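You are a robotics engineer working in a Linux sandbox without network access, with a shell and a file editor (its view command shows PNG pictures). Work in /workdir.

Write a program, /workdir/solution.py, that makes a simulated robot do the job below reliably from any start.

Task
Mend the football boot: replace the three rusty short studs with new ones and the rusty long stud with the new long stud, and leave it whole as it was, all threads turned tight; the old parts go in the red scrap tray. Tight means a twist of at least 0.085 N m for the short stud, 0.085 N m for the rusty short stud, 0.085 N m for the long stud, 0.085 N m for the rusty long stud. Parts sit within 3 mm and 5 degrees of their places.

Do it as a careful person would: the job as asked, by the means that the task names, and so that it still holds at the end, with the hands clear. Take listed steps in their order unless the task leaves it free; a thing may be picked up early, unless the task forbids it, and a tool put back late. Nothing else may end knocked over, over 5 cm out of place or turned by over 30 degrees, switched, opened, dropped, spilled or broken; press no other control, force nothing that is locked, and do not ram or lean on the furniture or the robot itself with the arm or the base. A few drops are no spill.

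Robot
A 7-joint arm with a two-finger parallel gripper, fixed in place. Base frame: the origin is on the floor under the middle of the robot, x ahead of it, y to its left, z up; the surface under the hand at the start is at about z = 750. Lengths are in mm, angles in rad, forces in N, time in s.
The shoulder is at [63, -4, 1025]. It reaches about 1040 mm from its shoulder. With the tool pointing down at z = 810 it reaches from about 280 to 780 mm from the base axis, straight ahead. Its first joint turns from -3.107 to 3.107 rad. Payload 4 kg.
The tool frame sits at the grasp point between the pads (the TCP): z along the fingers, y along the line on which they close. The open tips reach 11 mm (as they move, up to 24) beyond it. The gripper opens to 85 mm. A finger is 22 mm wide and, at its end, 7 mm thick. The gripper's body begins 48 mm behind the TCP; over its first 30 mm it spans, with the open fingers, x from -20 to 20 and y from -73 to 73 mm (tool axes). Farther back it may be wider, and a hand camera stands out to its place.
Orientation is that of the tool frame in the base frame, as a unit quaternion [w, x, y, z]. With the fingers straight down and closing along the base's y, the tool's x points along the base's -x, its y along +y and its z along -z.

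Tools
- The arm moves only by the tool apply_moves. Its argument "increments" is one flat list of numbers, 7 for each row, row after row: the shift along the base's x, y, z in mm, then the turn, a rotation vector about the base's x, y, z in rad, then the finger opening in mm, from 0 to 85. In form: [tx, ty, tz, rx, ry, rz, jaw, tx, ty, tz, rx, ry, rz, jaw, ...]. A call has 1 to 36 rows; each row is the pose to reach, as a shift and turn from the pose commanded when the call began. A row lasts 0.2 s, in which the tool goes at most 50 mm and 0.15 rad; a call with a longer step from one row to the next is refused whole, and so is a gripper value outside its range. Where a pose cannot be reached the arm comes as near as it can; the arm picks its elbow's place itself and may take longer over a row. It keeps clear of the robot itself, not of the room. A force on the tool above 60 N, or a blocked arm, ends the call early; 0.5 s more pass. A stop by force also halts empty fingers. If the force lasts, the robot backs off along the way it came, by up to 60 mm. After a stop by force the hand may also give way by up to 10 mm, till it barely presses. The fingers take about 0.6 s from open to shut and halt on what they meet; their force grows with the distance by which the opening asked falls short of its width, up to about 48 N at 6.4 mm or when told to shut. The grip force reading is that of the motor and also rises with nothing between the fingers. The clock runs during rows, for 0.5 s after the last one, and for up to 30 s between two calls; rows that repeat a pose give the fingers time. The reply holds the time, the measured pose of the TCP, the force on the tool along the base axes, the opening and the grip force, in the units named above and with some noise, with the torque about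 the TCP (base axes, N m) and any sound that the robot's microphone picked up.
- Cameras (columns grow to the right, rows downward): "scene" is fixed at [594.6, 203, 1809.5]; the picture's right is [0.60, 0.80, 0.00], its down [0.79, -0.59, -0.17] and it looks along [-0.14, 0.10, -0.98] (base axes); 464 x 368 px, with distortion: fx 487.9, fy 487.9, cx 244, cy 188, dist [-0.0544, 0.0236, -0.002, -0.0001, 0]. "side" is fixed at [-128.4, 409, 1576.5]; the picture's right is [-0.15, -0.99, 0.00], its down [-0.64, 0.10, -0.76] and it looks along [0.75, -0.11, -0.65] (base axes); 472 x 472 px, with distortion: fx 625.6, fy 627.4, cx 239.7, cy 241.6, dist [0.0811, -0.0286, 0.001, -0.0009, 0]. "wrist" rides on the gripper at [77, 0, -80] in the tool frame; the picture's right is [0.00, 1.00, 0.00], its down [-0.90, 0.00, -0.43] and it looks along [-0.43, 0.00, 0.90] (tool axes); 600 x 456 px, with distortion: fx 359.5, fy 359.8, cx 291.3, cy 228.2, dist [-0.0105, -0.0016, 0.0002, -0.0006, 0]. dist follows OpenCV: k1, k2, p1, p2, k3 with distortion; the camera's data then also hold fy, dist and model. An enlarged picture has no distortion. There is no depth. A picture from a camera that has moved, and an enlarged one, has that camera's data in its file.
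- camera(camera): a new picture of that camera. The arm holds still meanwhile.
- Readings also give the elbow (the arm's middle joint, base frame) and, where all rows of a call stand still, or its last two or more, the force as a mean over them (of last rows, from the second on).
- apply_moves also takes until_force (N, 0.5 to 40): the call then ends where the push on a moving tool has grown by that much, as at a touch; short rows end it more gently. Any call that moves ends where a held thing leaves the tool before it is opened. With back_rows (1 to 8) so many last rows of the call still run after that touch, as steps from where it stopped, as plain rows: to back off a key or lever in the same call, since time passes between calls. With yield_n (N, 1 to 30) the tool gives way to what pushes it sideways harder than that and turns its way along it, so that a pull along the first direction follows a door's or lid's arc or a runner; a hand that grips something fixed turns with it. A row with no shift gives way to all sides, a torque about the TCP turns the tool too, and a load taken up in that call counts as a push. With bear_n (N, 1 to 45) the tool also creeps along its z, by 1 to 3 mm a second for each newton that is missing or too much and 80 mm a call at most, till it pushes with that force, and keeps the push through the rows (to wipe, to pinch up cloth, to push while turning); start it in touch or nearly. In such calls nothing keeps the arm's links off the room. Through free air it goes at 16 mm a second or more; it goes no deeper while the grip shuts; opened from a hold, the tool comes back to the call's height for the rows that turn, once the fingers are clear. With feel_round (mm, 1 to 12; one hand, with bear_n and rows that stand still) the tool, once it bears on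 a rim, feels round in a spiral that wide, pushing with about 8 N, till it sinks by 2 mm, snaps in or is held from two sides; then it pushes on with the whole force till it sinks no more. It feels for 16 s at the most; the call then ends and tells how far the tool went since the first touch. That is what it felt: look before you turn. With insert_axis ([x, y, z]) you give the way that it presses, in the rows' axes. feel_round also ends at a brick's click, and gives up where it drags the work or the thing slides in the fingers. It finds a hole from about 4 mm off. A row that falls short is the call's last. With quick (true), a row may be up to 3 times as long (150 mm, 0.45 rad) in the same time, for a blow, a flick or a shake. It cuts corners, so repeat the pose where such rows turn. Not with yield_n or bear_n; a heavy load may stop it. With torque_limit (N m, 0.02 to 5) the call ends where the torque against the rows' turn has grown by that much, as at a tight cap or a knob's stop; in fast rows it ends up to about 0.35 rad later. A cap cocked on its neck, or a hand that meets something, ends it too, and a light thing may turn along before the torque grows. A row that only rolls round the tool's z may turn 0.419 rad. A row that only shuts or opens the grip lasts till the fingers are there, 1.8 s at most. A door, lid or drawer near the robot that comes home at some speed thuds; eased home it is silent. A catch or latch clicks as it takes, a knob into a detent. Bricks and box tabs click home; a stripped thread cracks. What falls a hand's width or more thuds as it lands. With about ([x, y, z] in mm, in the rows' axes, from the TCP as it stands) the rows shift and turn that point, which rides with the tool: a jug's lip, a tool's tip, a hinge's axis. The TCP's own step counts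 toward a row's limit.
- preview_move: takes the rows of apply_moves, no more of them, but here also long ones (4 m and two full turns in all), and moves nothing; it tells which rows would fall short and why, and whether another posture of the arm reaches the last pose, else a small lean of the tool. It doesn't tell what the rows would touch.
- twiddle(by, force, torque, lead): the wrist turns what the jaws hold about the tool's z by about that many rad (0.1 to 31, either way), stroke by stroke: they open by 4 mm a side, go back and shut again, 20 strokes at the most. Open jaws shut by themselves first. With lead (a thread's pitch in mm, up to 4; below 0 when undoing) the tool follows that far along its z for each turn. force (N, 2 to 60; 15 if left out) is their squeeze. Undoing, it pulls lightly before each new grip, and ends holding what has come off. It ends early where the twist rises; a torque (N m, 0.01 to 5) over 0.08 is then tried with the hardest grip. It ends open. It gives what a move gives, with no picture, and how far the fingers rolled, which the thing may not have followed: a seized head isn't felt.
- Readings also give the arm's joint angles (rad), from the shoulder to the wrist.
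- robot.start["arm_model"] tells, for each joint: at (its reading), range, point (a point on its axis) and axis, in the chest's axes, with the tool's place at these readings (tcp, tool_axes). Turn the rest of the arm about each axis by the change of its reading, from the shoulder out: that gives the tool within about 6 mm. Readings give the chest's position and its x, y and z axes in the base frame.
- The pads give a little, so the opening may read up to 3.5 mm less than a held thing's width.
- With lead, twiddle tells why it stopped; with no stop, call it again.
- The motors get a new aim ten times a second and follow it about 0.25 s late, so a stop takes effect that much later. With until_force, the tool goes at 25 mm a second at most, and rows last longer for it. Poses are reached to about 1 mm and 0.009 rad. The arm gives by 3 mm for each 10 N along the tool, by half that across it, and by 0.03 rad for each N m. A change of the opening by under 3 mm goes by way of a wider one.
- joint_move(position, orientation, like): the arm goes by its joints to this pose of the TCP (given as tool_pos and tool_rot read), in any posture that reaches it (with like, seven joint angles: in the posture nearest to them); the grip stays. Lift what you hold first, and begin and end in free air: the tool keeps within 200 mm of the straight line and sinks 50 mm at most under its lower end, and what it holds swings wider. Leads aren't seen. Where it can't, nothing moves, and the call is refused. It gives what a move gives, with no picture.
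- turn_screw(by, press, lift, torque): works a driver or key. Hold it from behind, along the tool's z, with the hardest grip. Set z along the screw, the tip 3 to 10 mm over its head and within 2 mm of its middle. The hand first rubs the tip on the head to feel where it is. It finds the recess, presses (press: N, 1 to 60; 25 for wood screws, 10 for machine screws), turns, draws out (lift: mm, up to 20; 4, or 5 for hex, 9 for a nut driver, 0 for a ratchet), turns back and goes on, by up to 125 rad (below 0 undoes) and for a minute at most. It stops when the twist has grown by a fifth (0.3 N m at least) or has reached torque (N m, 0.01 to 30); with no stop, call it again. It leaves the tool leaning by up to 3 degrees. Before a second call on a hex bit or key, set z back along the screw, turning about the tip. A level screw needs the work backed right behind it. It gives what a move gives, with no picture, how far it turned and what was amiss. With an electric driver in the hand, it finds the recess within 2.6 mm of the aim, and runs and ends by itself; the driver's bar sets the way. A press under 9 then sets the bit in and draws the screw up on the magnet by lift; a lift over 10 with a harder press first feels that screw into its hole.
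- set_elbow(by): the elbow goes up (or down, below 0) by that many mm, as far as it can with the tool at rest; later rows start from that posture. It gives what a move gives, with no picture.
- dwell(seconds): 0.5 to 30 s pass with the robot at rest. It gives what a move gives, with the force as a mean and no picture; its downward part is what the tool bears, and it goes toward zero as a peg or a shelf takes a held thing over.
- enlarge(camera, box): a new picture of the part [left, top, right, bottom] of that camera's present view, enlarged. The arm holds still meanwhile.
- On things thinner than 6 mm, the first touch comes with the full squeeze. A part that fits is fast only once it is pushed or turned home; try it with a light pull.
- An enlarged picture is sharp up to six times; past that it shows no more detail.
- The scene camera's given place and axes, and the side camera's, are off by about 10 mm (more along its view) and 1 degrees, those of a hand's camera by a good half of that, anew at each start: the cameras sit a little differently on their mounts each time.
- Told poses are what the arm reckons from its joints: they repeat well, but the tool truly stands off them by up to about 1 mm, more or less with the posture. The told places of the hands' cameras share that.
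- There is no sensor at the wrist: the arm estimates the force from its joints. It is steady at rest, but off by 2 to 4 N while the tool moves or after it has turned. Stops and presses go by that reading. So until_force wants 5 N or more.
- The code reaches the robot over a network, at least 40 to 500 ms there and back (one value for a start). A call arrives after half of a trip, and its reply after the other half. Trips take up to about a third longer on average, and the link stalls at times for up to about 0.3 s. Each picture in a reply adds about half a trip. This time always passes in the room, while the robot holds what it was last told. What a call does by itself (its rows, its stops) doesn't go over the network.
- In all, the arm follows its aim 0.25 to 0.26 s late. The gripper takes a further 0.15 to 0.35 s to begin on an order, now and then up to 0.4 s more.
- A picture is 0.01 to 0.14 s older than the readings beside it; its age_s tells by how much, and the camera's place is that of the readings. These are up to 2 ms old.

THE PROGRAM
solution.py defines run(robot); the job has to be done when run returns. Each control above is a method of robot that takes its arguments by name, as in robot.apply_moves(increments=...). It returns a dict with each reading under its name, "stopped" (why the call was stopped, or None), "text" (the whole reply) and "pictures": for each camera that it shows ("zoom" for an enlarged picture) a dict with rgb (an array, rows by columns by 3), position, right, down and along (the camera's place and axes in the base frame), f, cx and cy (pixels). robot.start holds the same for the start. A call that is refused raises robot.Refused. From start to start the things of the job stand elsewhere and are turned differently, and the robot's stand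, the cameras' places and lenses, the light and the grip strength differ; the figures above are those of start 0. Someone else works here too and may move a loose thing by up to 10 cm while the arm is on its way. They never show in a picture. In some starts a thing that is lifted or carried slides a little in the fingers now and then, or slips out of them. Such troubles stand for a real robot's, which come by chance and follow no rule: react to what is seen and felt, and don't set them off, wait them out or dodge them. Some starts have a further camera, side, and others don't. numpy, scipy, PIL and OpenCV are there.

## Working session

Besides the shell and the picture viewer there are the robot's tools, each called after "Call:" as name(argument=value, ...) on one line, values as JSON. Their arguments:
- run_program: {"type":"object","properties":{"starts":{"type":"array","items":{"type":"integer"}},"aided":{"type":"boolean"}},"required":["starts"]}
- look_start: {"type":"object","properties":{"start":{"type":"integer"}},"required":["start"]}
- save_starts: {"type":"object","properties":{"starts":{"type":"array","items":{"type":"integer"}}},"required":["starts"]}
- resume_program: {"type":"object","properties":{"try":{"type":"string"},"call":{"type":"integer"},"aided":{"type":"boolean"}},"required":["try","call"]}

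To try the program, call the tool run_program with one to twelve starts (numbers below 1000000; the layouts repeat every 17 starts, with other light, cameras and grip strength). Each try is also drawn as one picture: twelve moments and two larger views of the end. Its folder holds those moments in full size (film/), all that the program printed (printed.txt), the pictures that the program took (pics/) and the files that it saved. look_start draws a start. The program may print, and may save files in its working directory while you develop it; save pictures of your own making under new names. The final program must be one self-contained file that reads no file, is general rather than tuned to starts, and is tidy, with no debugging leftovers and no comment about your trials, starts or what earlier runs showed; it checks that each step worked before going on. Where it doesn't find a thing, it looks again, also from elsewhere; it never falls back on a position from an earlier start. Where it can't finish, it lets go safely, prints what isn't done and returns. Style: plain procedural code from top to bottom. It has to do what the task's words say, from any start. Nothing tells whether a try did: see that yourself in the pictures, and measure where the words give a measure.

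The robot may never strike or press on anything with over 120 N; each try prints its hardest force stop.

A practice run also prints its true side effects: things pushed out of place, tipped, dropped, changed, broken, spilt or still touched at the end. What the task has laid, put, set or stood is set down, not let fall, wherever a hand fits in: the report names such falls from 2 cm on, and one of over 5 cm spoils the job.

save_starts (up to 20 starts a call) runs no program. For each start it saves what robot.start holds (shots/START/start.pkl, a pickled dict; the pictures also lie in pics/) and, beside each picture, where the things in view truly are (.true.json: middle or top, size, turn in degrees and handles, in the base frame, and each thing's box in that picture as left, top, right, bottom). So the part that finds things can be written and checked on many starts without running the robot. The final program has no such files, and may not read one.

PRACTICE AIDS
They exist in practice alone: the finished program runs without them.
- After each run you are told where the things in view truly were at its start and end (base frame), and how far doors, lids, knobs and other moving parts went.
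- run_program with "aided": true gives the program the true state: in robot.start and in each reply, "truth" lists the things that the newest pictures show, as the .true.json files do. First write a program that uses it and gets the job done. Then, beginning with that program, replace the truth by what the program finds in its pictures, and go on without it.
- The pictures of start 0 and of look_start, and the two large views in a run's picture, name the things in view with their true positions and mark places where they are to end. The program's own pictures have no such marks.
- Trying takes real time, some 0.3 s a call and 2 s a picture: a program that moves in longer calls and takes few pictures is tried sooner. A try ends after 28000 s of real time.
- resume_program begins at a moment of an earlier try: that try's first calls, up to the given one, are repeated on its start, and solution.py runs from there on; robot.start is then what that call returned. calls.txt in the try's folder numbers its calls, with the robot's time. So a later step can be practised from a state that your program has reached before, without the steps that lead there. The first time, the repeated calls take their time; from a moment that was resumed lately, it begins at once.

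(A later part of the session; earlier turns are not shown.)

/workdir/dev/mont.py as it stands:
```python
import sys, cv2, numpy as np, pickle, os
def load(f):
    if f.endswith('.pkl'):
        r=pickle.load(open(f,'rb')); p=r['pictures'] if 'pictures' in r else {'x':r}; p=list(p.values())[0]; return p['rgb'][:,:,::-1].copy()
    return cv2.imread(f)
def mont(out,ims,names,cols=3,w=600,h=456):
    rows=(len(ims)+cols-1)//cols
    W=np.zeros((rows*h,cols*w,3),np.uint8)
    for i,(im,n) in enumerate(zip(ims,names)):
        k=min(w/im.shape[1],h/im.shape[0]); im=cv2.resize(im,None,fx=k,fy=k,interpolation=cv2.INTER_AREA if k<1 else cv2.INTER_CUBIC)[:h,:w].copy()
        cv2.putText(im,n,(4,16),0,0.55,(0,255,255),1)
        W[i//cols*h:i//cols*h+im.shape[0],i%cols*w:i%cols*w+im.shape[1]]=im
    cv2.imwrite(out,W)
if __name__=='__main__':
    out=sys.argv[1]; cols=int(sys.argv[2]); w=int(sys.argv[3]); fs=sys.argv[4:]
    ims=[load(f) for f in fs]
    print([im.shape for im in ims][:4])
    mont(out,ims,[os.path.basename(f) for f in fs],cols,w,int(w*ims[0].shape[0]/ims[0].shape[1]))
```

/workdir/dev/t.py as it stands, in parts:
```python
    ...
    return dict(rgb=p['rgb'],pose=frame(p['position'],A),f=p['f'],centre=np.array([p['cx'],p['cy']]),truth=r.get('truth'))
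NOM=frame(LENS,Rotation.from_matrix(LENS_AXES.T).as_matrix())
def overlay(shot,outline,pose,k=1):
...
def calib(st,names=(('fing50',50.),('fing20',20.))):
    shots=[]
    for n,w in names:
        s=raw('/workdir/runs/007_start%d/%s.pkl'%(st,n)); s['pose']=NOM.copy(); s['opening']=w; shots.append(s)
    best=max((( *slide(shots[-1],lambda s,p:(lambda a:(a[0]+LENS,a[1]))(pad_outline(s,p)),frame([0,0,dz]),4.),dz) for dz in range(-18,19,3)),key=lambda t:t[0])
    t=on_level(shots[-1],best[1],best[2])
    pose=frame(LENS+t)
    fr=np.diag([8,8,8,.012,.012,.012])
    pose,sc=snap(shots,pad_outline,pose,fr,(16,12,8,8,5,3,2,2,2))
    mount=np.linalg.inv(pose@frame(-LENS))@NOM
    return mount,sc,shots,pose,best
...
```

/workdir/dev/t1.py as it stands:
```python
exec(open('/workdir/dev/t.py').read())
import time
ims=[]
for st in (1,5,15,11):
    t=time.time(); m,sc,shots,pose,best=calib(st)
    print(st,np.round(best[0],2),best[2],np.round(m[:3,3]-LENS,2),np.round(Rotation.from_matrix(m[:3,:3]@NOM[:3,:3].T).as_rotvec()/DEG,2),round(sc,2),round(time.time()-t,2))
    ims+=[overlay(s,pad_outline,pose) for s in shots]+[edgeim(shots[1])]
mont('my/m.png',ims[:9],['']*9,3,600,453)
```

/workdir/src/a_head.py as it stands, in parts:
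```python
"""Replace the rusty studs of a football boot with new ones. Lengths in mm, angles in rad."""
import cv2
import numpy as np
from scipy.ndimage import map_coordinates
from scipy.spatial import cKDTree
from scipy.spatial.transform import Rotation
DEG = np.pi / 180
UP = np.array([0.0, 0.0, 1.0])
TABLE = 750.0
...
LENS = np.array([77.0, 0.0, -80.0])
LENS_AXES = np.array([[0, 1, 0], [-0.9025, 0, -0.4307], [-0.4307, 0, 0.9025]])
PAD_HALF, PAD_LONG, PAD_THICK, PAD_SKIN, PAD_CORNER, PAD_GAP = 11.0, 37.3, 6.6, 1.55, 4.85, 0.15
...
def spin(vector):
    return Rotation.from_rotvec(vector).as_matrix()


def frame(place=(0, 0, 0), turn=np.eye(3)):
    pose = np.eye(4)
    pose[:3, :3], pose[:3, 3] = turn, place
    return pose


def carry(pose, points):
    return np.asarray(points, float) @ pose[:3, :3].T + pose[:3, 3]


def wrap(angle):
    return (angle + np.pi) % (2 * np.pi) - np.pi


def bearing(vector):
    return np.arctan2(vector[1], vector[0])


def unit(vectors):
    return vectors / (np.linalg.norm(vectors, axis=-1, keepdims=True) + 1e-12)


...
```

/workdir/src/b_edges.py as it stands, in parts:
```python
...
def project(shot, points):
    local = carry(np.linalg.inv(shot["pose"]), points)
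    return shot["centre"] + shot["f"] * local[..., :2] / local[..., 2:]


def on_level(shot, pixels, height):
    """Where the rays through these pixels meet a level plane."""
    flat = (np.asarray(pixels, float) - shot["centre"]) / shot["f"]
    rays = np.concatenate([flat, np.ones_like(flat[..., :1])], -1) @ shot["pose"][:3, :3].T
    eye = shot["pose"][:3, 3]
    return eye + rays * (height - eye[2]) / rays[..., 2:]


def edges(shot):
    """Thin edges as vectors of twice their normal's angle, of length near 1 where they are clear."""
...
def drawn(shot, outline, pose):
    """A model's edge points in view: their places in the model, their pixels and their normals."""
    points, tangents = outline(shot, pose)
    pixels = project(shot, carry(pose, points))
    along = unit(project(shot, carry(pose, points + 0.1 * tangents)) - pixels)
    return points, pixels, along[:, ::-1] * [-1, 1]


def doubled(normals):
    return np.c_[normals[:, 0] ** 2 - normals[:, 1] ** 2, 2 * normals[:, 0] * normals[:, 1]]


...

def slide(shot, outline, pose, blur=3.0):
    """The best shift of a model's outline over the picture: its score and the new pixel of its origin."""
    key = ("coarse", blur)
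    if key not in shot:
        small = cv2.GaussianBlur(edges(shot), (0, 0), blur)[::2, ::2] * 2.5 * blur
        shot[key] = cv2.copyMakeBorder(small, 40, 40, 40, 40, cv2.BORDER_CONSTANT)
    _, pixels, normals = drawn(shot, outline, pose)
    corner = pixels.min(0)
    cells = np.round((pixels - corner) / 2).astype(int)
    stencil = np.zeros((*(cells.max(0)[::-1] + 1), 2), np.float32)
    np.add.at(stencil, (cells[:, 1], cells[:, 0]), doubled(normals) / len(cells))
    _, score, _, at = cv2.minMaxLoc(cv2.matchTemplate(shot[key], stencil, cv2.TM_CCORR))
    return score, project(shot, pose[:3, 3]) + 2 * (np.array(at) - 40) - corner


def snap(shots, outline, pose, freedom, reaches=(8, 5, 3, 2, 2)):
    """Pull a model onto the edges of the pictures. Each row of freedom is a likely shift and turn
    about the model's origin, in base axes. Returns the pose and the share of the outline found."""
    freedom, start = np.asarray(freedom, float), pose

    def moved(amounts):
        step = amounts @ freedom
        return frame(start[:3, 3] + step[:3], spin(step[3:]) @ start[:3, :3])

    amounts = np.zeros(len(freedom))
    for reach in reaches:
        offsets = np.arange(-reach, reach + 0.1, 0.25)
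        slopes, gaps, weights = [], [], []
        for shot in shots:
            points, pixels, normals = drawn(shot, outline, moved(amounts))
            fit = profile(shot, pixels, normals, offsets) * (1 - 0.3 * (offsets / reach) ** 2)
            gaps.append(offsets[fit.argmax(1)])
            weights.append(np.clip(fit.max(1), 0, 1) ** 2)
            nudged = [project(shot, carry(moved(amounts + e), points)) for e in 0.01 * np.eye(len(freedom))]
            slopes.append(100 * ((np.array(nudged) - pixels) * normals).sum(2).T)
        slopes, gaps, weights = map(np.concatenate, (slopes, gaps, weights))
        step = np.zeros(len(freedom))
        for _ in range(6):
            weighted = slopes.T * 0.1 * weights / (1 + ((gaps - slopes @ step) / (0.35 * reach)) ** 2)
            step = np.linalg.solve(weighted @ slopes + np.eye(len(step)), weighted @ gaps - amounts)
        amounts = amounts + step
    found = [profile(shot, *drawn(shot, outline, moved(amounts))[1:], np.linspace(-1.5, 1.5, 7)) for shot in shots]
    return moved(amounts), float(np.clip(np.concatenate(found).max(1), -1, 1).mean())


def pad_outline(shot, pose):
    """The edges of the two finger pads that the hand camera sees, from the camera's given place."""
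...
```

```bash
cd /workdir && python3 - <<'E'
s=open('src/a_head.py').read()
s=s.replace('import cv2\n','from types import SimpleNamespace\n\nimport cv2\n').replace('from scipy.ndimage import map_coordinates\n','')
s+='''
def hand_turn(heading, lean=(0, 0, 0)):
    """The tool pointing down with its camera toward heading, then leaned by a rotation vector."""
    return spin(lean) @ spin(heading * UP) @ np.diag([1.0, -1, -1])


def heading_and_lean(pose):
    axis = np.cross(-UP, pose[:3, 2])
    lean = unit(axis) * np.arctan2(np.linalg.norm(axis), -pose[2, 2])
    return bearing(spin(-lean) @ pose[:3, 0]), lean


def shifted(pose, shift):
    return frame(shift) @ pose


def level(angle):
    return np.array([np.cos(angle), np.sin(angle), 0.0])

'''
open('src/a_head.py','w').write(s)
E
cat > src/d_move.py <<'E'

# ---------------------------------------------------------------- moving the arm

class Trouble(Exception):
    """A step did not work."""


def measured(reply):
    return frame(reply["tool_pos"], Rotation.from_quat(np.roll(reply["tool_rot"], -1)).as_matrix())


def take_reply(job, reply):
    job.reply, job.aim = reply, measured(reply)
    return reply


def way(start, end, arch=0.0, step=35.0, turn=0.13):
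    """Poses from start to end, along a line or an arch, turning so that the wrist stays in its range."""
    (h0, lean0), (h1, lean1) = heading_and_lean(start), heading_and_lean(end)
    a, b = start[:3, 3], end[:3, 3]
    swing = wrap(h1 - h0)
    if abs(swing) > 0.3:
        swing = wrap(h1 - bearing(b)) - wrap(h0 - bearing(a)) + wrap(bearing(b) - bearing(a))
    length, angle = np.linalg.norm(b - a) + 4 * arch, abs(swing) + np.linalg.norm(lean1 - lean0)
    count = int(max(length / step, angle / turn)) + 1
    return [frame(a + t * (b - a) + 4 * t * (1 - t) * arch * UP, hand_turn(h0 + t * swing, lean0 + t * (lean1 - lean0)))
            for t in np.arange(1, count + 1) / count]


def increments(start, poses, jaw):
    return [float(value) for pose in poses for value in (
        *(pose[:3, 3] - start[:3, 3]), *Rotation.from_matrix(pose[:3, :3] @ start[:3, :3].T).as_rotvec(), jaw)]


def follow(job, poses, **options):
    """Run through the poses. Returns why the arm stopped early, or None."""
    for first in range(0, len(poses), 20):
        part = poses[first:first + 20]
        reply = job.robot.apply_moves(increments=increments(job.aim, part, job.jaw), **options)
        job.reply, job.aim = reply, measured(reply) if reply["stopped"] else part[-1]
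        if reply["stopped"]:
            return reply["stopped"]


def set_jaw(job, opening):
    job.jaw = opening
    follow(job, [job.aim])


def go(job, target, arch=0.0, exact=False, **options):
    """A move through free air; an exact one is corrected by the measured pose."""
    for _ in range(3 if exact else 1):
        stopped = follow(job, way(job.aim, target, arch) + [target], **options)
        job.aim, arch = measured(job.reply), 0.0
        miss = np.linalg.norm(job.aim[:3, 3] - target[:3, 3])
        if stopped or miss > 10:
            raise Trouble("the arm stopped on its way: %s" % stopped)
        if miss < 0.35:
            return


def straighten(job, pose):
    """Go to a pose in free air by the joints, with the elbow straight up."""
    azimuth = bearing(pose[:3, 3])
    like = [azimuth, 0.4, 0, 1.4, 0, 1.3, wrap(heading_and_lean(pose)[0] - azimuth)]
    turn = np.roll(Rotation.from_matrix(pose[:3, :3]).as_quat(), 1)
    take_reply(job, job.robot.joint_move(position=pose[:3, 3].tolist(), orientation=turn.tolist(),
                                         like=[float(angle) for angle in like]))


def as_shot(picture):
    axes = Rotation.from_matrix(np.array([picture["right"], picture["down"], picture["along"]]).T).as_matrix()
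    return {"rgb": np.asarray(picture["rgb"], np.uint8), "pose": frame(picture["position"], axes),
            "f": picture["f"], "centre": np.array([picture["cx"], picture["cy"]])}


def photo(job, point=None, span=0.0):
    """An undistorted picture from the hand camera: its whole view, or span mm around a point."""
    lens = job.lens
    size = np.array(lens["rgb"].shape[1::-1], float)
    box, corner = size, np.zeros(2)
    if point is not None:
        view = dict(lens, pose=measured(job.reply) @ job.mount)
        wide = span * lens["f"] / np.linalg.norm(point - view["pose"][:3, 3])
        box = size * np.clip(wide / size[0], 1 / 6, 1)
        corner = np.clip(project(view, point) - box / 2, 0, size - box)
    reply = job.robot.enlarge(camera="wrist", box=[int(v) for v in (*corner, *(corner + box))])
    shot = as_shot(reply["pictures"]["zoom"])
    shot["tool"] = shot["pose"] @ np.linalg.inv(GIVEN_MOUNT)
    shot["pose"] = shot["tool"] @ job.mount
    return shot


def calibrate(job):
    """Find how the hand camera really sits, from its view of the finger pads."""
    shots = []
    for opening in (58, 38, 18):
        set_jaw(job, opening)
        take_reply(job, job.robot.dwell(seconds=0.5))
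        shot = photo(job, carry(job.aim, [0, 0, 2]), opening + 55)
        shots.append(dict(shot, pose=GIVEN_MOUNT, opening=job.reply["width"]))
    tries = [(*slide(shots[-1], pad_outline, frame(LENS + depth * UP), 35, 4.0), depth) for depth in range(-27, 28, 3)]
    _, pixel, depth = max(tries, key=lambda found: found[0])
    guess = frame(LENS + on_level(shots[-1], pixel, depth))
    pose, score = snap(shots, pad_outline, guess, np.diag([8, 8, 8, 0.012, 0.012, 0.012]), (16, 12, 8, 8, 5, 3, 2, 2))
    if score > 0.6:
        job.mount = frame(LENS) @ np.linalg.inv(pose) @ GIVEN_MOUNT
    return score > 0.6

E
python3 - <<'E'
s=open('/workdir/src/b_edges.py').read()
a=s.index('def slide'); b=s.index('def snap')
s=s[:a]+'''def slide(shot, outline, pose, reach, blur=3.0):
    """Shift a model's outline over the picture by up to reach mm. Returns the best score and the shift in pixels."""
    if blur not in shot:
        small = cv2.GaussianBlur(edges(shot), (0, 0), blur)[::2, ::2] * 2.5 * blur
        shot[blur] = cv2.copyMakeBorder(small, *[BORDER] * 4, cv2.BORDER_CONSTANT)
    points, pixels, normals = drawn(shot, outline, pose)
    cells = np.round(pixels / 2).astype(int) + BORDER
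    low, high = cells.min(0), cells.max(0) + 1
    margin = int(reach / 2 * shot["f"] / np.linalg.norm(carry(pose, points[0]) - shot["pose"][:3, 3]))
    if min(low) < margin or np.any(high + margin > shot[blur].shape[1::-1]):
        return 0.0, np.zeros(2)
    stencil = np.zeros((*(high - low)[::-1], 2), np.float32)
    np.add.at(stencil, tuple((cells - low).T[::-1]), doubled(normals) / len(cells))
    window = shot[blur][low[1] - margin:high[1] + margin, low[0] - margin:high[0] + margin]
    _, score, _, at = cv2.minMaxLoc(cv2.matchTemplate(window, stencil, cv2.TM_CCORR))
    return score, 2.0 * (np.array(at) - margin)


'''+s[b:]
open('/workdir/src/b_edges.py','w').write(s)
s=open('/workdir/src/a_head.py').read()
s=s.replace('LENS_AXES = np.array([[0, 1, 0], [-0.9025, 0, -0.4307], [-0.4307, 0, 0.9025]])','GIVEN_MOUNT = np.array([[0, -0.9025, -0.4307, 77], [1, 0, 0, 0], [0, -0.4307, 0.9025, -80], [0, 0, 0, 1]])\nBORDER = 300')
open('/workdir/src/a_head.py','w').write(s)
s=open('/workdir/src/d_move.py').read()
s=s.replace('''    _, pixel, depth = max(tries, key=lambda found: found[0])
    guess = frame(LENS + on_level(shots[-1], pixel, depth))''','''    _, shift, depth = max(tries, key=lambda found: found[0])
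    guess = frame(LENS + on_level(shots[-1], project(shots[-1], depth * UP) + shift, depth))''')
open('/workdir/src/d_move.py','w').write(s)
s=open('/workdir/dev/t.py').read()
s=s.replace("NOM=frame(LENS,Rotation.from_matrix(LENS_AXES.T).as_matrix())","NOM=GIVEN_MOUNT")
s=s.replace("""    best=max((( *slide(shots[-1],lambda s,p:(lambda a:(a[0]+LENS,a[1]))(pad_outline(s,p)),frame([0,0,dz]),4.),dz) for dz in range(-18,19,3)),key=lambda t:t[0])
    t=on_level(shots[-1],best[1],best[2])""","""    best=max((( *slide(shots[-1],pad_outline,frame(LENS+UP*dz),35,4.),dz) for dz in range(-27,28,3)),key=lambda t:t[0])
    t=on_level(shots[-1],project(shots[-1],UP*best[2])+best[1],best[2])""")
open('/workdir/dev/t.py','w').write(s)
E
cat > src/e_scene.py <<'E'

# ---------------------------------------------------------------- finding things

def tints(rgb, white):
    """Per pixel: how much redder than green and how much bluer than red it is, in logs, with white as neutral."""
    light = np.log(rgb.astype(np.float32) + 4) - white
    return light[..., 0] - light[..., 1], light[..., 2] - light[..., 0]


def white_of(shots):
    light = np.log(np.concatenate([shot["rgb"][::4, ::4].reshape(-1, 3) for shot in shots]) + 4.0)
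    light = light[light.mean(1) > np.median(light)]
    return np.median(light - light.mean(1, keepdims=True), axis=0).astype(np.float32)


def find_stripe(shot, height):
    """The blue stripe on the white sole, as a frame with x pointing away from the robot; or None."""
    blue = cv2.GaussianBlur(tints(shot["rgb"], white_of([shot]))[1], (0, 0), 0.7) > 0.35
    grey = shot["rgb"].min(2).astype(float)
    count, labels, stats, _ = cv2.connectedComponentsWithStats(blue.astype(np.uint8))
    best, best_score = None, 0.75
    for label in 1 + np.flatnonzero(stats[1:, cv2.CC_STAT_AREA] > 40):
        points = on_level(shot, np.argwhere(labels == label)[:, ::-1], height)
        middle = points.mean(0)
        spread, axes = np.linalg.eigh(np.cov(points[:, :2].T))
        wide, long = np.sqrt(12 * abs(spread))
        if 60 < long < 115 and wide < 0.22 * long:
            pose = frame(middle, spin(UP * bearing(axes[:, 0] * np.sign(axes[:, 0] @ middle[:2]))))
            beside = project(shot, carry(pose, [(x, y, 0) for x in (-15, 15) for y in range(-30, 31, 10)]))
            around = cv2.remap(grey, *beside.T[:, None].astype(np.float32), cv2.INTER_LINEAR)
            score = np.percentile(around, 25) / np.percentile(grey, 80)
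            if score > best_score:
                best, best_score = pose, score
    return best


def overhead(place, heading):
    """The tool's pose with the hand camera looking straight down on a place, from well above the bench."""
    turn = hand_turn(heading, level(heading - 90 * DEG) * 25.5 * DEG)
    return frame([place[0], place[1], TABLE + 420] - turn @ LENS, turn)


def survey(job, nearer=0.0, half_length=240.0):
    """A row of overlapping pictures along the boot."""
    set_jaw(job, 85)
    shots, stops = [], np.arange(-half_length, half_length + 1, 60)
    if carry(np.linalg.inv(job.boot), job.aim[:3, 3])[1] > 0:
        stops = stops[::-1]
    for index, along in enumerate(stops):
        place = carry(job.boot, [-nearer - (75 if index % 2 else 20), along, 0])
        go(job, overhead(place, bearing(job.boot[:3, 0])))
        shots.append(photo(job))
    return shots

E
cat > dev/log.py <<'E'

# DEV ONLY
import pickle, re, time
class Logged:
    def __init__(s,robot): s.r=robot; s.start=robot.start; s.Refused=robot.Refused; s.f=open('log.txt','w'); s.n=0
    def __getattr__(s,name):
        def call(**kw):
            s.n+=1
            try: r=getattr(s.r,name)(**kw)
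            except s.Refused as e:
                s.f.write('#%d %s REFUSED %s\n'%(s.n,name,e)); s.f.flush(); raise
            k={a:(len(b)//7 if a=='increments' else b) for a,b in kw.items() if a not in('orientation','like','position','camera')}
            if 'increments' in kw: k['last']=np.round(kw['increments'][-7:],2).tolist()
            txt=' ; '.join(l for l in r['text'].split('\n') if not l.startswith(('chest','elbow','pictures','joints allow','truth','tool_rot')))
            s.f.write('#%d %s %s | %s\n'%(s.n,name,k,txt)); s.f.flush()
            s.last=r
            if 'truth' in r: s.truth=r['truth']
            return r
        return call
def note(job,*a):
    job.robot.f.write('    >> '+' '.join(str(np.round(x,2).tolist()) if isinstance(x,(np.ndarray,float,np.floating)) else str(x) for x in a)+'\n'); job.robot.f.flush()
def keep(name,obj):
    def strip(o):
        if isinstance(o,dict): return {k:strip(v) for k,v in o.items() if k not in ('edges','soft') and not isinstance(k,float)}
        if isinstance(o,list): return [strip(v) for v in o]
        return o
    pickle.dump(strip(obj),open(name+'.pkl','wb'))
E
cat > dev/e8.py <<'E'

def run(robot):
    robot=Logged(robot)
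    job=SimpleNamespace(robot=robot,jaw=85,mount=GIVEN_MOUNT,lens=as_shot(robot.start['pictures']['wrist']))
    take_reply(job,robot.start)
    job.boot=find_stripe(as_shot(robot.start['pictures']['scene']),TABLE+155)
    h=bearing(job.boot[:3,0])
    straighten(job,overhead(carry(job.boot,[-75,0,0]),h))
    print(calibrate(job),np.round(job.mount[:3,3],1))
    shots=survey(job)
    keep('survey',dict(shots=shots,boot=job.boot,mount=job.mount,truth=robot.start.get('truth')))
E
cat > dev/t6.py <<'E'
exec(open('/workdir/dev/t.py').read())
for i in range(17):
    s=pickle.load(open('/workdir/shots/%d/start.pkl'%i,'rb'))
    import json
    T=json.load(open(glob.glob('/workdir/shots/%d/**/*scene.true.json'%i,recursive=True)[0]))
    T=T if isinstance(T,list) else T.get('things',T)
    rl=[t for t in T if t['name']=='rusty long stud'][0]
    B=frame([*rl['centre'][:2],907],spin(UP*rl['yaw']*DEG))
    out=[]
    for c in ('scene','side'):
        p=find_stripe(as_shot(s['pictures'][c]),905)
        out.append(None if p is None else (np.round(carry(np.linalg.inv(B),p[:3,3])[:2]).tolist(),round(wrap(bearing(p[:3,0])-rl['yaw']*DEG)/DEG)))
    print(i,rl['centre'],rl['yaw'],out)
E
python3 dev/t6.py; python3 dev/t1.py
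```

```text
0 [504.0, 425.0, 922.0] 45.0 [([27.0, -59.0], 0), ([21.0, -60.0], 0)]
1 [389.0, -398.0, 922.0] -45.0 [([9.0, -68.0], -1), ([28.0, -49.0], -1)]
2 [556.0, 94.0, 922.0] 0.0 [([30.0, -72.0], -1), ([35.0, -65.0], 0)]
3 [504.0, 354.0, 922.0] 45.0 [([19.0, -63.0], 0), ([26.0, -63.0], 0)]
4 [656.0, 44.0, 922.0] 0.0 [([37.0, -74.0], -1), ([-5.0, -57.0], 0)]
5 [606.0, -6.0, 922.0] 0.0 [([9.0, -85.0], 0), ([16.0, -63.0], 0)]
6 [607.0, -56.0, 922.0] 0.0 [([3.0, -79.0], -2), ([18.0, -92.0], 0)]
7 [556.0, 44.0, 922.0] 0.0 [([24.0, -94.0], -1), ([15.0, -42.0], 0)]
8 [557.0, -56.0, 922.0] 0.0 [([23.0, -66.0], 1), ([29.0, -78.0], 0)]
9 [607.0, -6.0, 922.0] 0.0 [([21.0, -78.0], -1), ([19.0, -70.0], 0)]
10 [557.0, -6.0, 922.0] 0.0 [([41.0, -71.0], -1), ([23.0, -81.0], 0)]
11 [656.0, 94.0, 922.0] 0.0 [([14.0, -81.0], 0), ([19.0, -83.0], 0)]
12 [656.0, -6.0, 922.0] 0.0 [([25.0, -59.0], 0), ([17.0, -84.0], 0)]
13 [607.0, -106.0, 922.0] 0.0 [([25.0, -73.0], 0), ([19.0, -61.0], 1)]
14 [656.0, 94.0, 922.0] 0.0 [([17.0, -54.0], -1), ([13.0, -76.0], 0)]
15 [556.0, 44.0, 922.0] 0.0 [([35.0, -76.0], 0), ([24.0, -81.0], 0)]
16 [607.0, -6.0, 922.0] 0.0 [([34.0, -76.0], 1), ([30.0, -66.0], 0)]
1 0.56 -3 [-1.99 -5.78  4.39] [ 0.44 -0.55 -0.15] 0.88 0.39
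5 0.58 -3 [ 1.61 -3.91  5.37] [0.65 0.81 0.45] 0.84 0.39
15 0.59 -18 [-9.22  1.95 16.13] [-0.31 -0.58  0.5 ] 0.85 0.34
11 0.82 9 [ 1.83 -3.01 -5.99] [ 0.22 -0.31 -0.78] 0.88 0.33
```

```bash
cd /workdir && cat src/[a-y]_*.py dev/log.py dev/e8.py > solution.py && python3 -c "import solution"
```

```text
(no output)
```

Call:
run_program(starts=[0,4,5,6,8,11,13], aided=true)

```text
start 0: the program ran to its end; ended at 39 s after 29 calls; force stops 0; side effects: none; picture: runs/010_start0/film.png
truly, at the start (base frame, mm): short stud middle [501.0, 268.0, 761.0], turned -145.0 degrees; short stud middle [422.0, 508.0, 775.0], turned -45.0 degrees; short stud middle [590.0, 327.0, 918.0], turned 45.0 degrees; short stud middle [470.0, 502.0, 775.0], turned -45.0 degrees; long stud middle [464.0, 550.0, 778.0], turned -45.0 degrees; long stud middle [534.0, 455.0, 922.0], turned 45.0 degrees; rusty short stud middle [631.0, 295.0, 918.0], turned 45.0 degrees; rusty short stud middle [664.0, 327.0, 918.0], turned 45.0 degrees; rusty short stud middle [631.0, 368.0, 918.0], turned 45.0 degrees; rusty long stud middle [504.0, 425.0, 922.0], turned 45.0 degrees; scrap tray top [694.0, 262.0, 754.0], turned 143.0 degrees
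truly, at the end (base frame, mm): short stud middle [501.0, 268.0, 761.0], turned -145.0 degrees; short stud middle [422.0, 508.0, 775.0], turned -45.0 degrees; short stud middle [590.0, 327.0, 918.0], turned 45.0 degrees; short stud middle [470.0, 502.0, 775.0], turned -45.0 degrees; long stud middle [464.0, 550.0, 778.0], turned -45.0 degrees; long stud middle [534.0, 455.0, 922.0], turned 45.0 degrees; rusty short stud middle [631.0, 295.0, 918.0], turned 45.0 degrees; rusty short stud middle [664.0, 327.0, 918.0], turned 45.0 degrees; rusty short stud middle [631.0, 368.0, 918.0], turned 45.0 degrees; rusty long stud middle [504.0, 425.0, 922.0], turned 45.0 degrees; scrap tray top [694.0, 262.0, 754.0], turned 143.0 degrees; water mister trigger middle [390.0, 578.0, 915.0], turned to -0.0 degrees (shut 0.0, open 22.0); amber soap bottle pump middle [501.0, 614.0, 907.0], slid to -0.0 (shut 0.0, open 11.0); white water mister middle [372.0, 597.0, 854.0], turned 135.0 degrees; lid middle [567.0, 597.0, 901.0], turned 60.0 degrees; amber soap bottle middle [499.0, 615.0, 818.0], turned 105.0 degrees
truly, parts that move: water mister trigger turns from 0 (shut) to 22 (open) degrees: -0 at the start, -0 to -0 on the way, -0 at the end; conditioner bottle pump slides from 0 (shut) to 11 (open) mm: -0 at the start, -0 to -0 on the way, -0 at the end; amber soap bottle pump slides from 0 (shut) to 11 (open) mm: -0 at the start, -0 to -0 on the way, -0 at the end; white foam cleaner bottle pump slides from 0 (shut) to 11 (open) mm: -0 at the start, -0 to -0 on the way, -0 at the end
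True [ 83.3   4.3 -86.6]

start 4: the program ran to its end; ended at 34 s after 29 calls; force stops 0; side effects: none; picture: runs/010_start4/film.png
truly, at the start (base frame, mm): short stud middle [592.0, 219.0, 761.0], turned 24.0 degrees; short stud middle [665.0, 164.0, 775.0], turned -94.0 degrees; short stud middle [649.0, -86.0, 918.0], turned 0.0 degrees; short stud middle [692.0, 124.0, 775.0], turned -94.0 degrees; long stud middle [724.0, 159.0, 778.0], turned -94.0 degrees; long stud middle [699.0, 44.0, 922.0], turned 0.0 degrees; rusty short stud middle [655.0, -138.0, 918.0], turned 0.0 degrees; rusty short stud middle [701.0, -138.0, 918.0], turned 0.0 degrees; rusty short stud middle [707.0, -86.0, 918.0], turned 0.0 degrees; rusty long stud middle [656.0, 44.0, 922.0], turned 0.0 degrees; scrap tray top [580.0, -180.0, 754.0], turned 70.0 degrees; water mister trigger middle [685.0, 233.0, 915.0], turned to -0.0 degrees (shut 0.0, open 22.0)
truly, at the end (base frame, mm): short stud middle [592.0, 219.0, 761.0], turned 24.0 degrees; short stud middle [665.0, 164.0, 775.0], turned -94.0 degrees; short stud middle [649.0, -86.0, 918.0], turned 0.0 degrees; short stud middle [692.0, 124.0, 775.0], turned -94.0 degrees; long stud middle [724.0, 159.0, 778.0], turned -94.0 degrees; long stud middle [699.0, 44.0, 922.0], turned 0.0 degrees; rusty short stud middle [655.0, -138.0, 918.0], turned 0.0 degrees; rusty short stud middle [701.0, -138.0, 918.0], turned 0.0 degrees; rusty short stud middle [707.0, -86.0, 918.0], turned 0.0 degrees; rusty long stud middle [656.0, 44.0, 922.0], turned 0.0 degrees; scrap tray top [580.0, -180.0, 754.0], turned 70.0 degrees; water mister trigger middle [685.0, 233.0, 915.0], turned to -0.0 degrees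 (shut 0.0, open 22.0); amber soap bottle pump middle [788.0, 180.0, 907.0], slid to -0.0 (shut 0.0, open 11.0); white water mister middle [685.0, 259.0, 854.0], turned 90.0 degrees; lid middle [823.0, 121.0, 901.0], turned 15.0 degrees; amber soap bottle middle [788.0, 182.0, 818.0], turned 60.0 degrees
truly, parts that move: water mister trigger turns from 0 (shut) to 22 (open) degrees: -0 at the start, -0 to -0 on the way, -0 at the end; conditioner bottle pump slides from 0 (shut) to 11 (open) mm: -0 at the start, -0 to -0 on the way, -0 at the end; white foam cleaner bottle pump slides from 0 (shut) to 11 (open) mm: -0 at the start, -0 to -0 on the way, -0 at the end; acetone dish pump slides from 0 (shut) to 6 (open) mm: -0 at the start, -0 to -0 on the way, -0 at the end; amber soap bottle pump slides from 0 (shut) to 11 (open) mm: -0 at the start, -0 to -0 on the way, -0 at the end
True [ 67.9   1.8 -71.5]

start 5: the program ran to its end; ended at 38 s after 29 calls; force stops 0; side effects: none; picture: runs/010_start5/film.png
truly, at the start (base frame, mm): short stud middle [560.0, -185.0, 761.0], turned 59.0 degrees; short stud middle [609.0, 119.0, 775.0], turned -84.0 degrees; short stud middle [599.0, -136.0, 918.0], turned 0.0 degrees; short stud middle [642.0, 84.0, 775.0], turned -84.0 degrees; long stud middle [668.0, 125.0, 778.0], turned -84.0 degrees; long stud middle [649.0, -6.0, 922.0], turned 0.0 degrees; rusty short stud middle [605.0, -188.0, 918.0], turned 0.0 degrees; rusty short stud middle [651.0, -188.0, 918.0], turned 0.0 degrees; rusty short stud middle [657.0, -136.0, 918.0], turned 0.0 degrees; rusty long stud middle [606.0, -6.0, 922.0], turned 0.0 degrees; scrap tray top [632.0, -305.0, 754.0], turned -90.0 degrees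; water mister trigger middle [635.0, 183.0, 915.0], turned to -0.0 degrees (shut 0.0, open 22.0); white water mister middle [635.0, 209.0, 854.0], turned 90.0 degrees
truly, at the end (base frame, mm): short stud middle [560.0, -185.0, 761.0], turned 59.0 degrees; short stud middle [609.0, 119.0, 775.0], turned -84.0 degrees; short stud middle [599.0, -136.0, 918.0], turned 0.0 degrees; short stud middle [642.0, 84.0, 775.0], turned -84.0 degrees; long stud middle [668.0, 125.0, 778.0], turned -84.0 degrees; long stud middle [649.0, -6.0, 922.0], turned 0.0 degrees; rusty short stud middle [605.0, -188.0, 918.0], turned 0.0 degrees; rusty short stud middle [651.0, -188.0, 918.0], turned 0.0 degrees; rusty short stud middle [657.0, -136.0, 918.0], turned 0.0 degrees; rusty long stud middle [606.0, -6.0, 922.0], turned 0.0 degrees; scrap tray top [632.0, -305.0, 754.0], turned -90.0 degrees; water mister trigger middle [635.0, 183.0, 915.0], turned to -0.0 degrees (shut 0.0, open 22.0); amber soap bottle pump middle [738.0, 130.0, 907.0], slid to -0.0 (shut 0.0, open 11.0); white water mister middle [635.0, 209.0, 854.0], turned 90.0 degrees; lid middle [773.0, 71.0, 901.0], turned 15.0 degrees; amber soap bottle middle [738.0, 132.0, 818.0], turned 60.0 degrees
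truly, parts that move: water mister trigger turns from 0 (shut) to 22 (open) degrees: -0 at the start, -0 to -0 on the way, -0 at the end; conditioner bottle pump slides from 0 (shut) to 11 (open) mm: -0 at the start, -0 to -0 on the way, -0 at the end; white foam cleaner bottle pump slides from 0 (shut) to 11 (open) mm: -0 at the start, -0 to -0 on the way, -0 at the end; amber soap bottle pump slides from 0 (shut) to 11 (open) mm: -0 at the start, -0 to -0 on the way, -0 at the end
True [ 78.7  -3.9 -74.7]

start 6: the program ran to its end; ended at 40 s after 29 calls; force stops 0; side effects: none; picture: runs/010_start6/film.png
truly, at the start (base frame, mm): short stud middle [527.0, -217.0, 761.0], turned -111.0 degrees; short stud middle [607.0, 62.0, 775.0], turned -96.0 degrees; short stud middle [599.0, -186.0, 918.0], turned 0.0 degrees; short stud middle [633.0, 22.0, 775.0], turned -96.0 degrees; long stud middle [666.0, 57.0, 778.0], turned -96.0 degrees; long stud middle [650.0, -56.0, 922.0], turned 0.0 degrees; rusty short stud middle [605.0, -238.0, 918.0], turned 0.0 degrees; rusty short stud middle [651.0, -238.0, 918.0], turned 0.0 degrees; rusty short stud middle [657.0, -186.0, 918.0], turned 0.0 degrees; rusty long stud middle [607.0, -56.0, 922.0], turned 0.0 degrees; scrap tray top [538.0, -308.0, 754.0], turned -169.0 degrees; red scrap tray middle [538.0, -308.0, 764.0], turned -169.0 degrees; conditioner bottle pump middle [740.0, -269.0, 897.0], slid to -0.0 (shut 0.0, open 11.0)
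truly, at the end (base frame, mm): short stud middle [527.0, -217.0, 761.0], turned -111.0 degrees; short stud middle [607.0, 62.0, 775.0], turned -96.0 degrees; short stud middle [599.0, -186.0, 918.0], turned 0.0 degrees; short stud middle [633.0, 22.0, 775.0], turned -96.0 degrees; long stud middle [666.0, 57.0, 778.0], turned -96.0 degrees; long stud middle [650.0, -56.0, 922.0], turned 0.0 degrees; rusty short stud middle [605.0, -238.0, 918.0], turned 0.0 degrees; rusty short stud middle [651.0, -238.0, 918.0], turned 0.0 degrees; rusty short stud middle [657.0, -186.0, 918.0], turned 0.0 degrees; rusty long stud middle [607.0, -56.0, 922.0], turned 0.0 degrees; scrap tray top [538.0, -308.0, 754.0], turned -169.0 degrees; white foam cleaner bottle pump middle [770.0, -396.0, 947.0], slid to -0.0 (shut 0.0, open 11.0); conditioner bottle pump middle [740.0, -269.0, 897.0], slid to -0.0 (shut 0.0, open 11.0); lid middle [796.0, -303.0, 921.0], turned 78.0 degrees; white foam cleaner bottle middle [769.0, -395.0, 864.0], turned 100.0 degrees; lid middle [745.0, -352.0, 819.0], turned 90.0 degrees
truly, parts that move: conditioner bottle pump slides from 0 (shut) to 11 (open) mm: -0 at the start, -0 to -0 on the way, -0 at the end; water mister trigger turns from 0 (shut) to 22 (open) degrees: -0 at the start, -0 to -0 on the way, -0 at the end; amber soap bottle pump slides from 0 (shut) to 11 (open) mm: -0 at the start, -0 to -0 on the way, -0 at the end; white foam cleaner bottle pump slides from 0 (shut) to 11 (open) mm: -0 at the start, -0 to -0 on the way, -0 at the end
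True [ 73.   -3.  -74.6]

start 8: the program ran to its end; ended at 31 s after 29 calls; force stops 0; side effects: none; picture: runs/010_start8/film.png
truly, at the start (base frame, mm): short stud middle [480.0, -210.0, 761.0], turned -65.0 degrees; short stud middle [561.0, 60.0, 775.0], turned -93.0 degrees; short stud middle [549.0, -186.0, 918.0], turned 0.0 degrees; short stud middle [589.0, 21.0, 775.0], turned -93.0 degrees; long stud middle [621.0, 57.0, 778.0], turned -93.0 degrees; long stud middle [600.0, -56.0, 922.0], turned 0.0 degrees; rusty short stud middle [555.0, -238.0, 918.0], turned 0.0 degrees; rusty short stud middle [601.0, -238.0, 918.0], turned 0.0 degrees; rusty short stud middle [607.0, -186.0, 918.0], turned 0.0 degrees; rusty long stud middle [557.0, -56.0, 922.0], turned 0.0 degrees; scrap tray top [589.0, -323.0, 754.0], turned -179.0 degrees; water mister trigger middle [585.0, 133.0, 915.0], turned to -0.0 degrees (shut 0.0, open 22.0); white water mister middle [585.0, 159.0, 854.0], turned 90.0 degrees; amber soap bottle pump middle [688.0, 80.0, 907.0], slid to -0.0 (shut 0.0, open 11.0); lid middle [723.0, 21.0, 901.0], turned 15.0 degrees; stud rack middle [575.0, 40.0, 760.0], turned -93.0 degrees
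truly, at the end (base frame, mm): short stud middle [480.0, -210.0, 761.0], turned -65.0 degrees; short stud middle [561.0, 60.0, 775.0], turned -93.0 degrees; short stud middle [549.0, -186.0, 918.0], turned 0.0 degrees; short stud middle [589.0, 21.0, 775.0], turned -93.0 degrees; long stud middle [621.0, 57.0, 778.0], turned -93.0 degrees; long stud middle [600.0, -56.0, 922.0], turned 0.0 degrees; rusty short stud middle [555.0, -238.0, 918.0], turned 0.0 degrees; rusty short stud middle [601.0, -238.0, 918.0], turned 0.0 degrees; rusty short stud middle [607.0, -186.0, 918.0], turned 0.0 degrees; rusty long stud middle [557.0, -56.0, 922.0], turned 0.0 degrees; scrap tray top [589.0, -323.0, 754.0], turned -179.0 degrees; white foam cleaner bottle pump middle [720.0, -396.0, 947.0], slid to -0.0 (shut 0.0, open 11.0); conditioner bottle pump middle [690.0, -269.0, 897.0], slid to -0.0 (shut 0.0, open 11.0); lid middle [746.0, -303.0, 921.0], turned 78.0 degrees; white foam cleaner bottle middle [719.0, -395.0, 864.0], turned 100.0 degrees; lid middle [695.0, -352.0, 819.0], turned 90.0 degrees
truly, parts that move: water mister trigger turns from 0 (shut) to 22 (open) degrees: -0 at the start, -0 to -0 on the way, -0 at the end; amber soap bottle pump slides from 0 (shut) to 11 (open) mm: -0 at the start, -0 to -0 on the way, -0 at the end; conditioner bottle pump slides from 0 (shut) to 11 (open) mm: -0 at the start, -0 to -0 on the way, -0 at the end; white foam cleaner bottle pump slides from 0 (shut) to 11 (open) mm: -0 at the start, -0 to -0 on the way, -0 at the end
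True [ 74.4   0.7 -75.1]

start 11: the program ran to its end; ended at 32 s after 29 calls; force stops 0; side effects: none; picture: runs/010_start11/film.png
truly, at the start (base frame, mm): short stud middle [596.0, 134.0, 759.0], turned -110.0 degrees; short stud middle [658.0, 221.0, 775.0], turned -90.0 degrees; short stud middle [649.0, -36.0, 918.0], turned 0.0 degrees; short stud middle [688.0, 183.0, 775.0], turned -90.0 degrees; long stud middle [718.0, 221.0, 778.0], turned -90.0 degrees; long stud middle [699.0, 94.0, 922.0], turned 0.0 degrees; rusty short stud middle [655.0, -88.0, 918.0], turned 0.0 degrees; rusty short stud middle [701.0, -88.0, 918.0], turned 0.0 degrees; rusty short stud middle [707.0, -36.0, 918.0], turned 0.0 degrees; rusty long stud middle [656.0, 94.0, 922.0], turned 0.0 degrees; scrap tray top [682.0, -205.0, 754.0], turned -90.0 degrees
truly, at the end (base frame, mm): short stud middle [596.0, 134.0, 759.0], turned -110.0 degrees; short stud middle [658.0, 221.0, 775.0], turned -90.0 degrees; short stud middle [649.0, -36.0, 918.0], turned 0.0 degrees; short stud middle [688.0, 183.0, 775.0], turned -90.0 degrees; long stud middle [718.0, 221.0, 778.0], turned -90.0 degrees; long stud middle [699.0, 94.0, 922.0], turned 0.0 degrees; rusty short stud middle [655.0, -88.0, 918.0], turned 0.0 degrees; rusty short stud middle [701.0, -88.0, 918.0], turned 0.0 degrees; rusty short stud middle [707.0, -36.0, 918.0], turned 0.0 degrees; rusty long stud middle [656.0, 94.0, 922.0], turned 0.0 degrees; scrap tray top [682.0, -205.0, 754.0], turned -90.0 degrees; water mister trigger middle [685.0, 283.0, 915.0], turned to -0.0 degrees (shut 0.0, open 22.0); amber soap bottle pump middle [788.0, 230.0, 907.0], slid to -0.0 (shut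 0.0, open 11.0); white water mister middle [685.0, 309.0, 854.0], turned 90.0 degrees; lid middle [823.0, 171.0, 901.0], turned 15.0 degrees; amber soap bottle middle [788.0, 232.0, 818.0], turned 60.0 degrees
truly, parts that move: conditioner bottle pump slides from 0 (shut) to 11 (open) mm: -0 at the start, -0 to -0 on the way, -0 at the end; water mister trigger turns from 0 (shut) to 22 (open) degrees: -0 at the start, -0 to -0 on the way, -0 at the end; white foam cleaner bottle pump slides from 0 (shut) to 11 (open) mm: -0 at the start, -0 to -0 on the way, -0 at the end; amber soap bottle pump slides from 0 (shut) to 11 (open) mm: -0 at the start, -0 to -0 on the way, -0 at the end
True [ 79.6  -3.  -86.3]

start 13: the program ran to its end; ended at 33 s after 29 calls; force stops 0; side effects: none; picture: runs/010_start13/film.png
truly, at the start (base frame, mm): short stud middle [506.0, -296.0, 761.0], turned -50.0 degrees; short stud middle [618.0, 23.0, 775.0], turned -96.0 degrees; short stud middle [599.0, -236.0, 918.0], turned 0.0 degrees; short stud middle [644.0, -18.0, 775.0], turned -96.0 degrees; long stud middle [677.0, 17.0, 778.0], turned -96.0 degrees; long stud middle [650.0, -106.0, 922.0], turned 0.0 degrees; rusty short stud middle [605.0, -288.0, 918.0], turned 0.0 degrees; rusty short stud middle [651.0, -288.0, 918.0], turned 0.0 degrees; rusty short stud middle [657.0, -236.0, 918.0], turned 0.0 degrees; rusty long stud middle [607.0, -106.0, 922.0], turned 0.0 degrees; scrap tray top [632.0, -405.0, 754.0], turned -90.0 degrees
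truly, at the end (base frame, mm): short stud middle [506.0, -296.0, 761.0], turned -50.0 degrees; short stud middle [618.0, 23.0, 775.0], turned -96.0 degrees; short stud middle [599.0, -236.0, 918.0], turned 0.0 degrees; short stud middle [644.0, -18.0, 775.0], turned -96.0 degrees; long stud middle [677.0, 17.0, 778.0], turned -96.0 degrees; long stud middle [650.0, -106.0, 922.0], turned 0.0 degrees; rusty short stud middle [605.0, -288.0, 918.0], turned 0.0 degrees; rusty short stud middle [651.0, -288.0, 918.0], turned 0.0 degrees; rusty short stud middle [657.0, -236.0, 918.0], turned 0.0 degrees; rusty long stud middle [607.0, -106.0, 922.0], turned 0.0 degrees; scrap tray top [632.0, -405.0, 754.0], turned -90.0 degrees; white foam cleaner bottle pump middle [770.0, -446.0, 947.0], slid to -0.0 (shut 0.0, open 11.0); conditioner bottle pump middle [740.0, -319.0, 897.0], slid to -0.0 (shut 0.0, open 11.0); lid middle [796.0, -353.0, 921.0], turned 78.0 degrees; white foam cleaner bottle middle [769.0, -445.0, 864.0], turned 100.0 degrees; lid middle [745.0, -402.0, 819.0], turned 90.0 degrees
truly, parts that move: conditioner bottle pump slides from 0 (shut) to 11 (open) mm: -0 at the start, -0 to -0 on the way, -0 at the end; water mister trigger turns from 0 (shut) to 22 (open) degrees: -0 at the start, -0 to -0 on the way, -0 at the end; amber soap bottle pump slides from 0 (shut) to 11 (open) mm: -0 at the start, -0 to -0 on the way, -0 at the end; white foam cleaner bottle pump slides from 0 (shut) to 11 (open) mm: -0 at the start, -0 to -0 on the way, -0 at the end
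True [ 67.6   0.2 -70.5]
```

```bash
cd /workdir && cat >> dev/t.py <<'E'
def surv(st,run='010'): return pickle.load(open('/workdir/runs/%s_start%d/survey.pkl'%(run,st),'rb'))
E
cat > dev/t7.py <<'E'
exec(open('/workdir/dev/t.py').read())
S=surv(8); print(S['shots'][0]['rgb'].shape,S['shots'][0]['f'])
mont('my/m.png',[s['rgb'][:,:,::-1] for s in S['shots']],['']*9,3,560,425)
E
python3 dev/t7.py
```

```text
(453, 600, 3) 351.9
```

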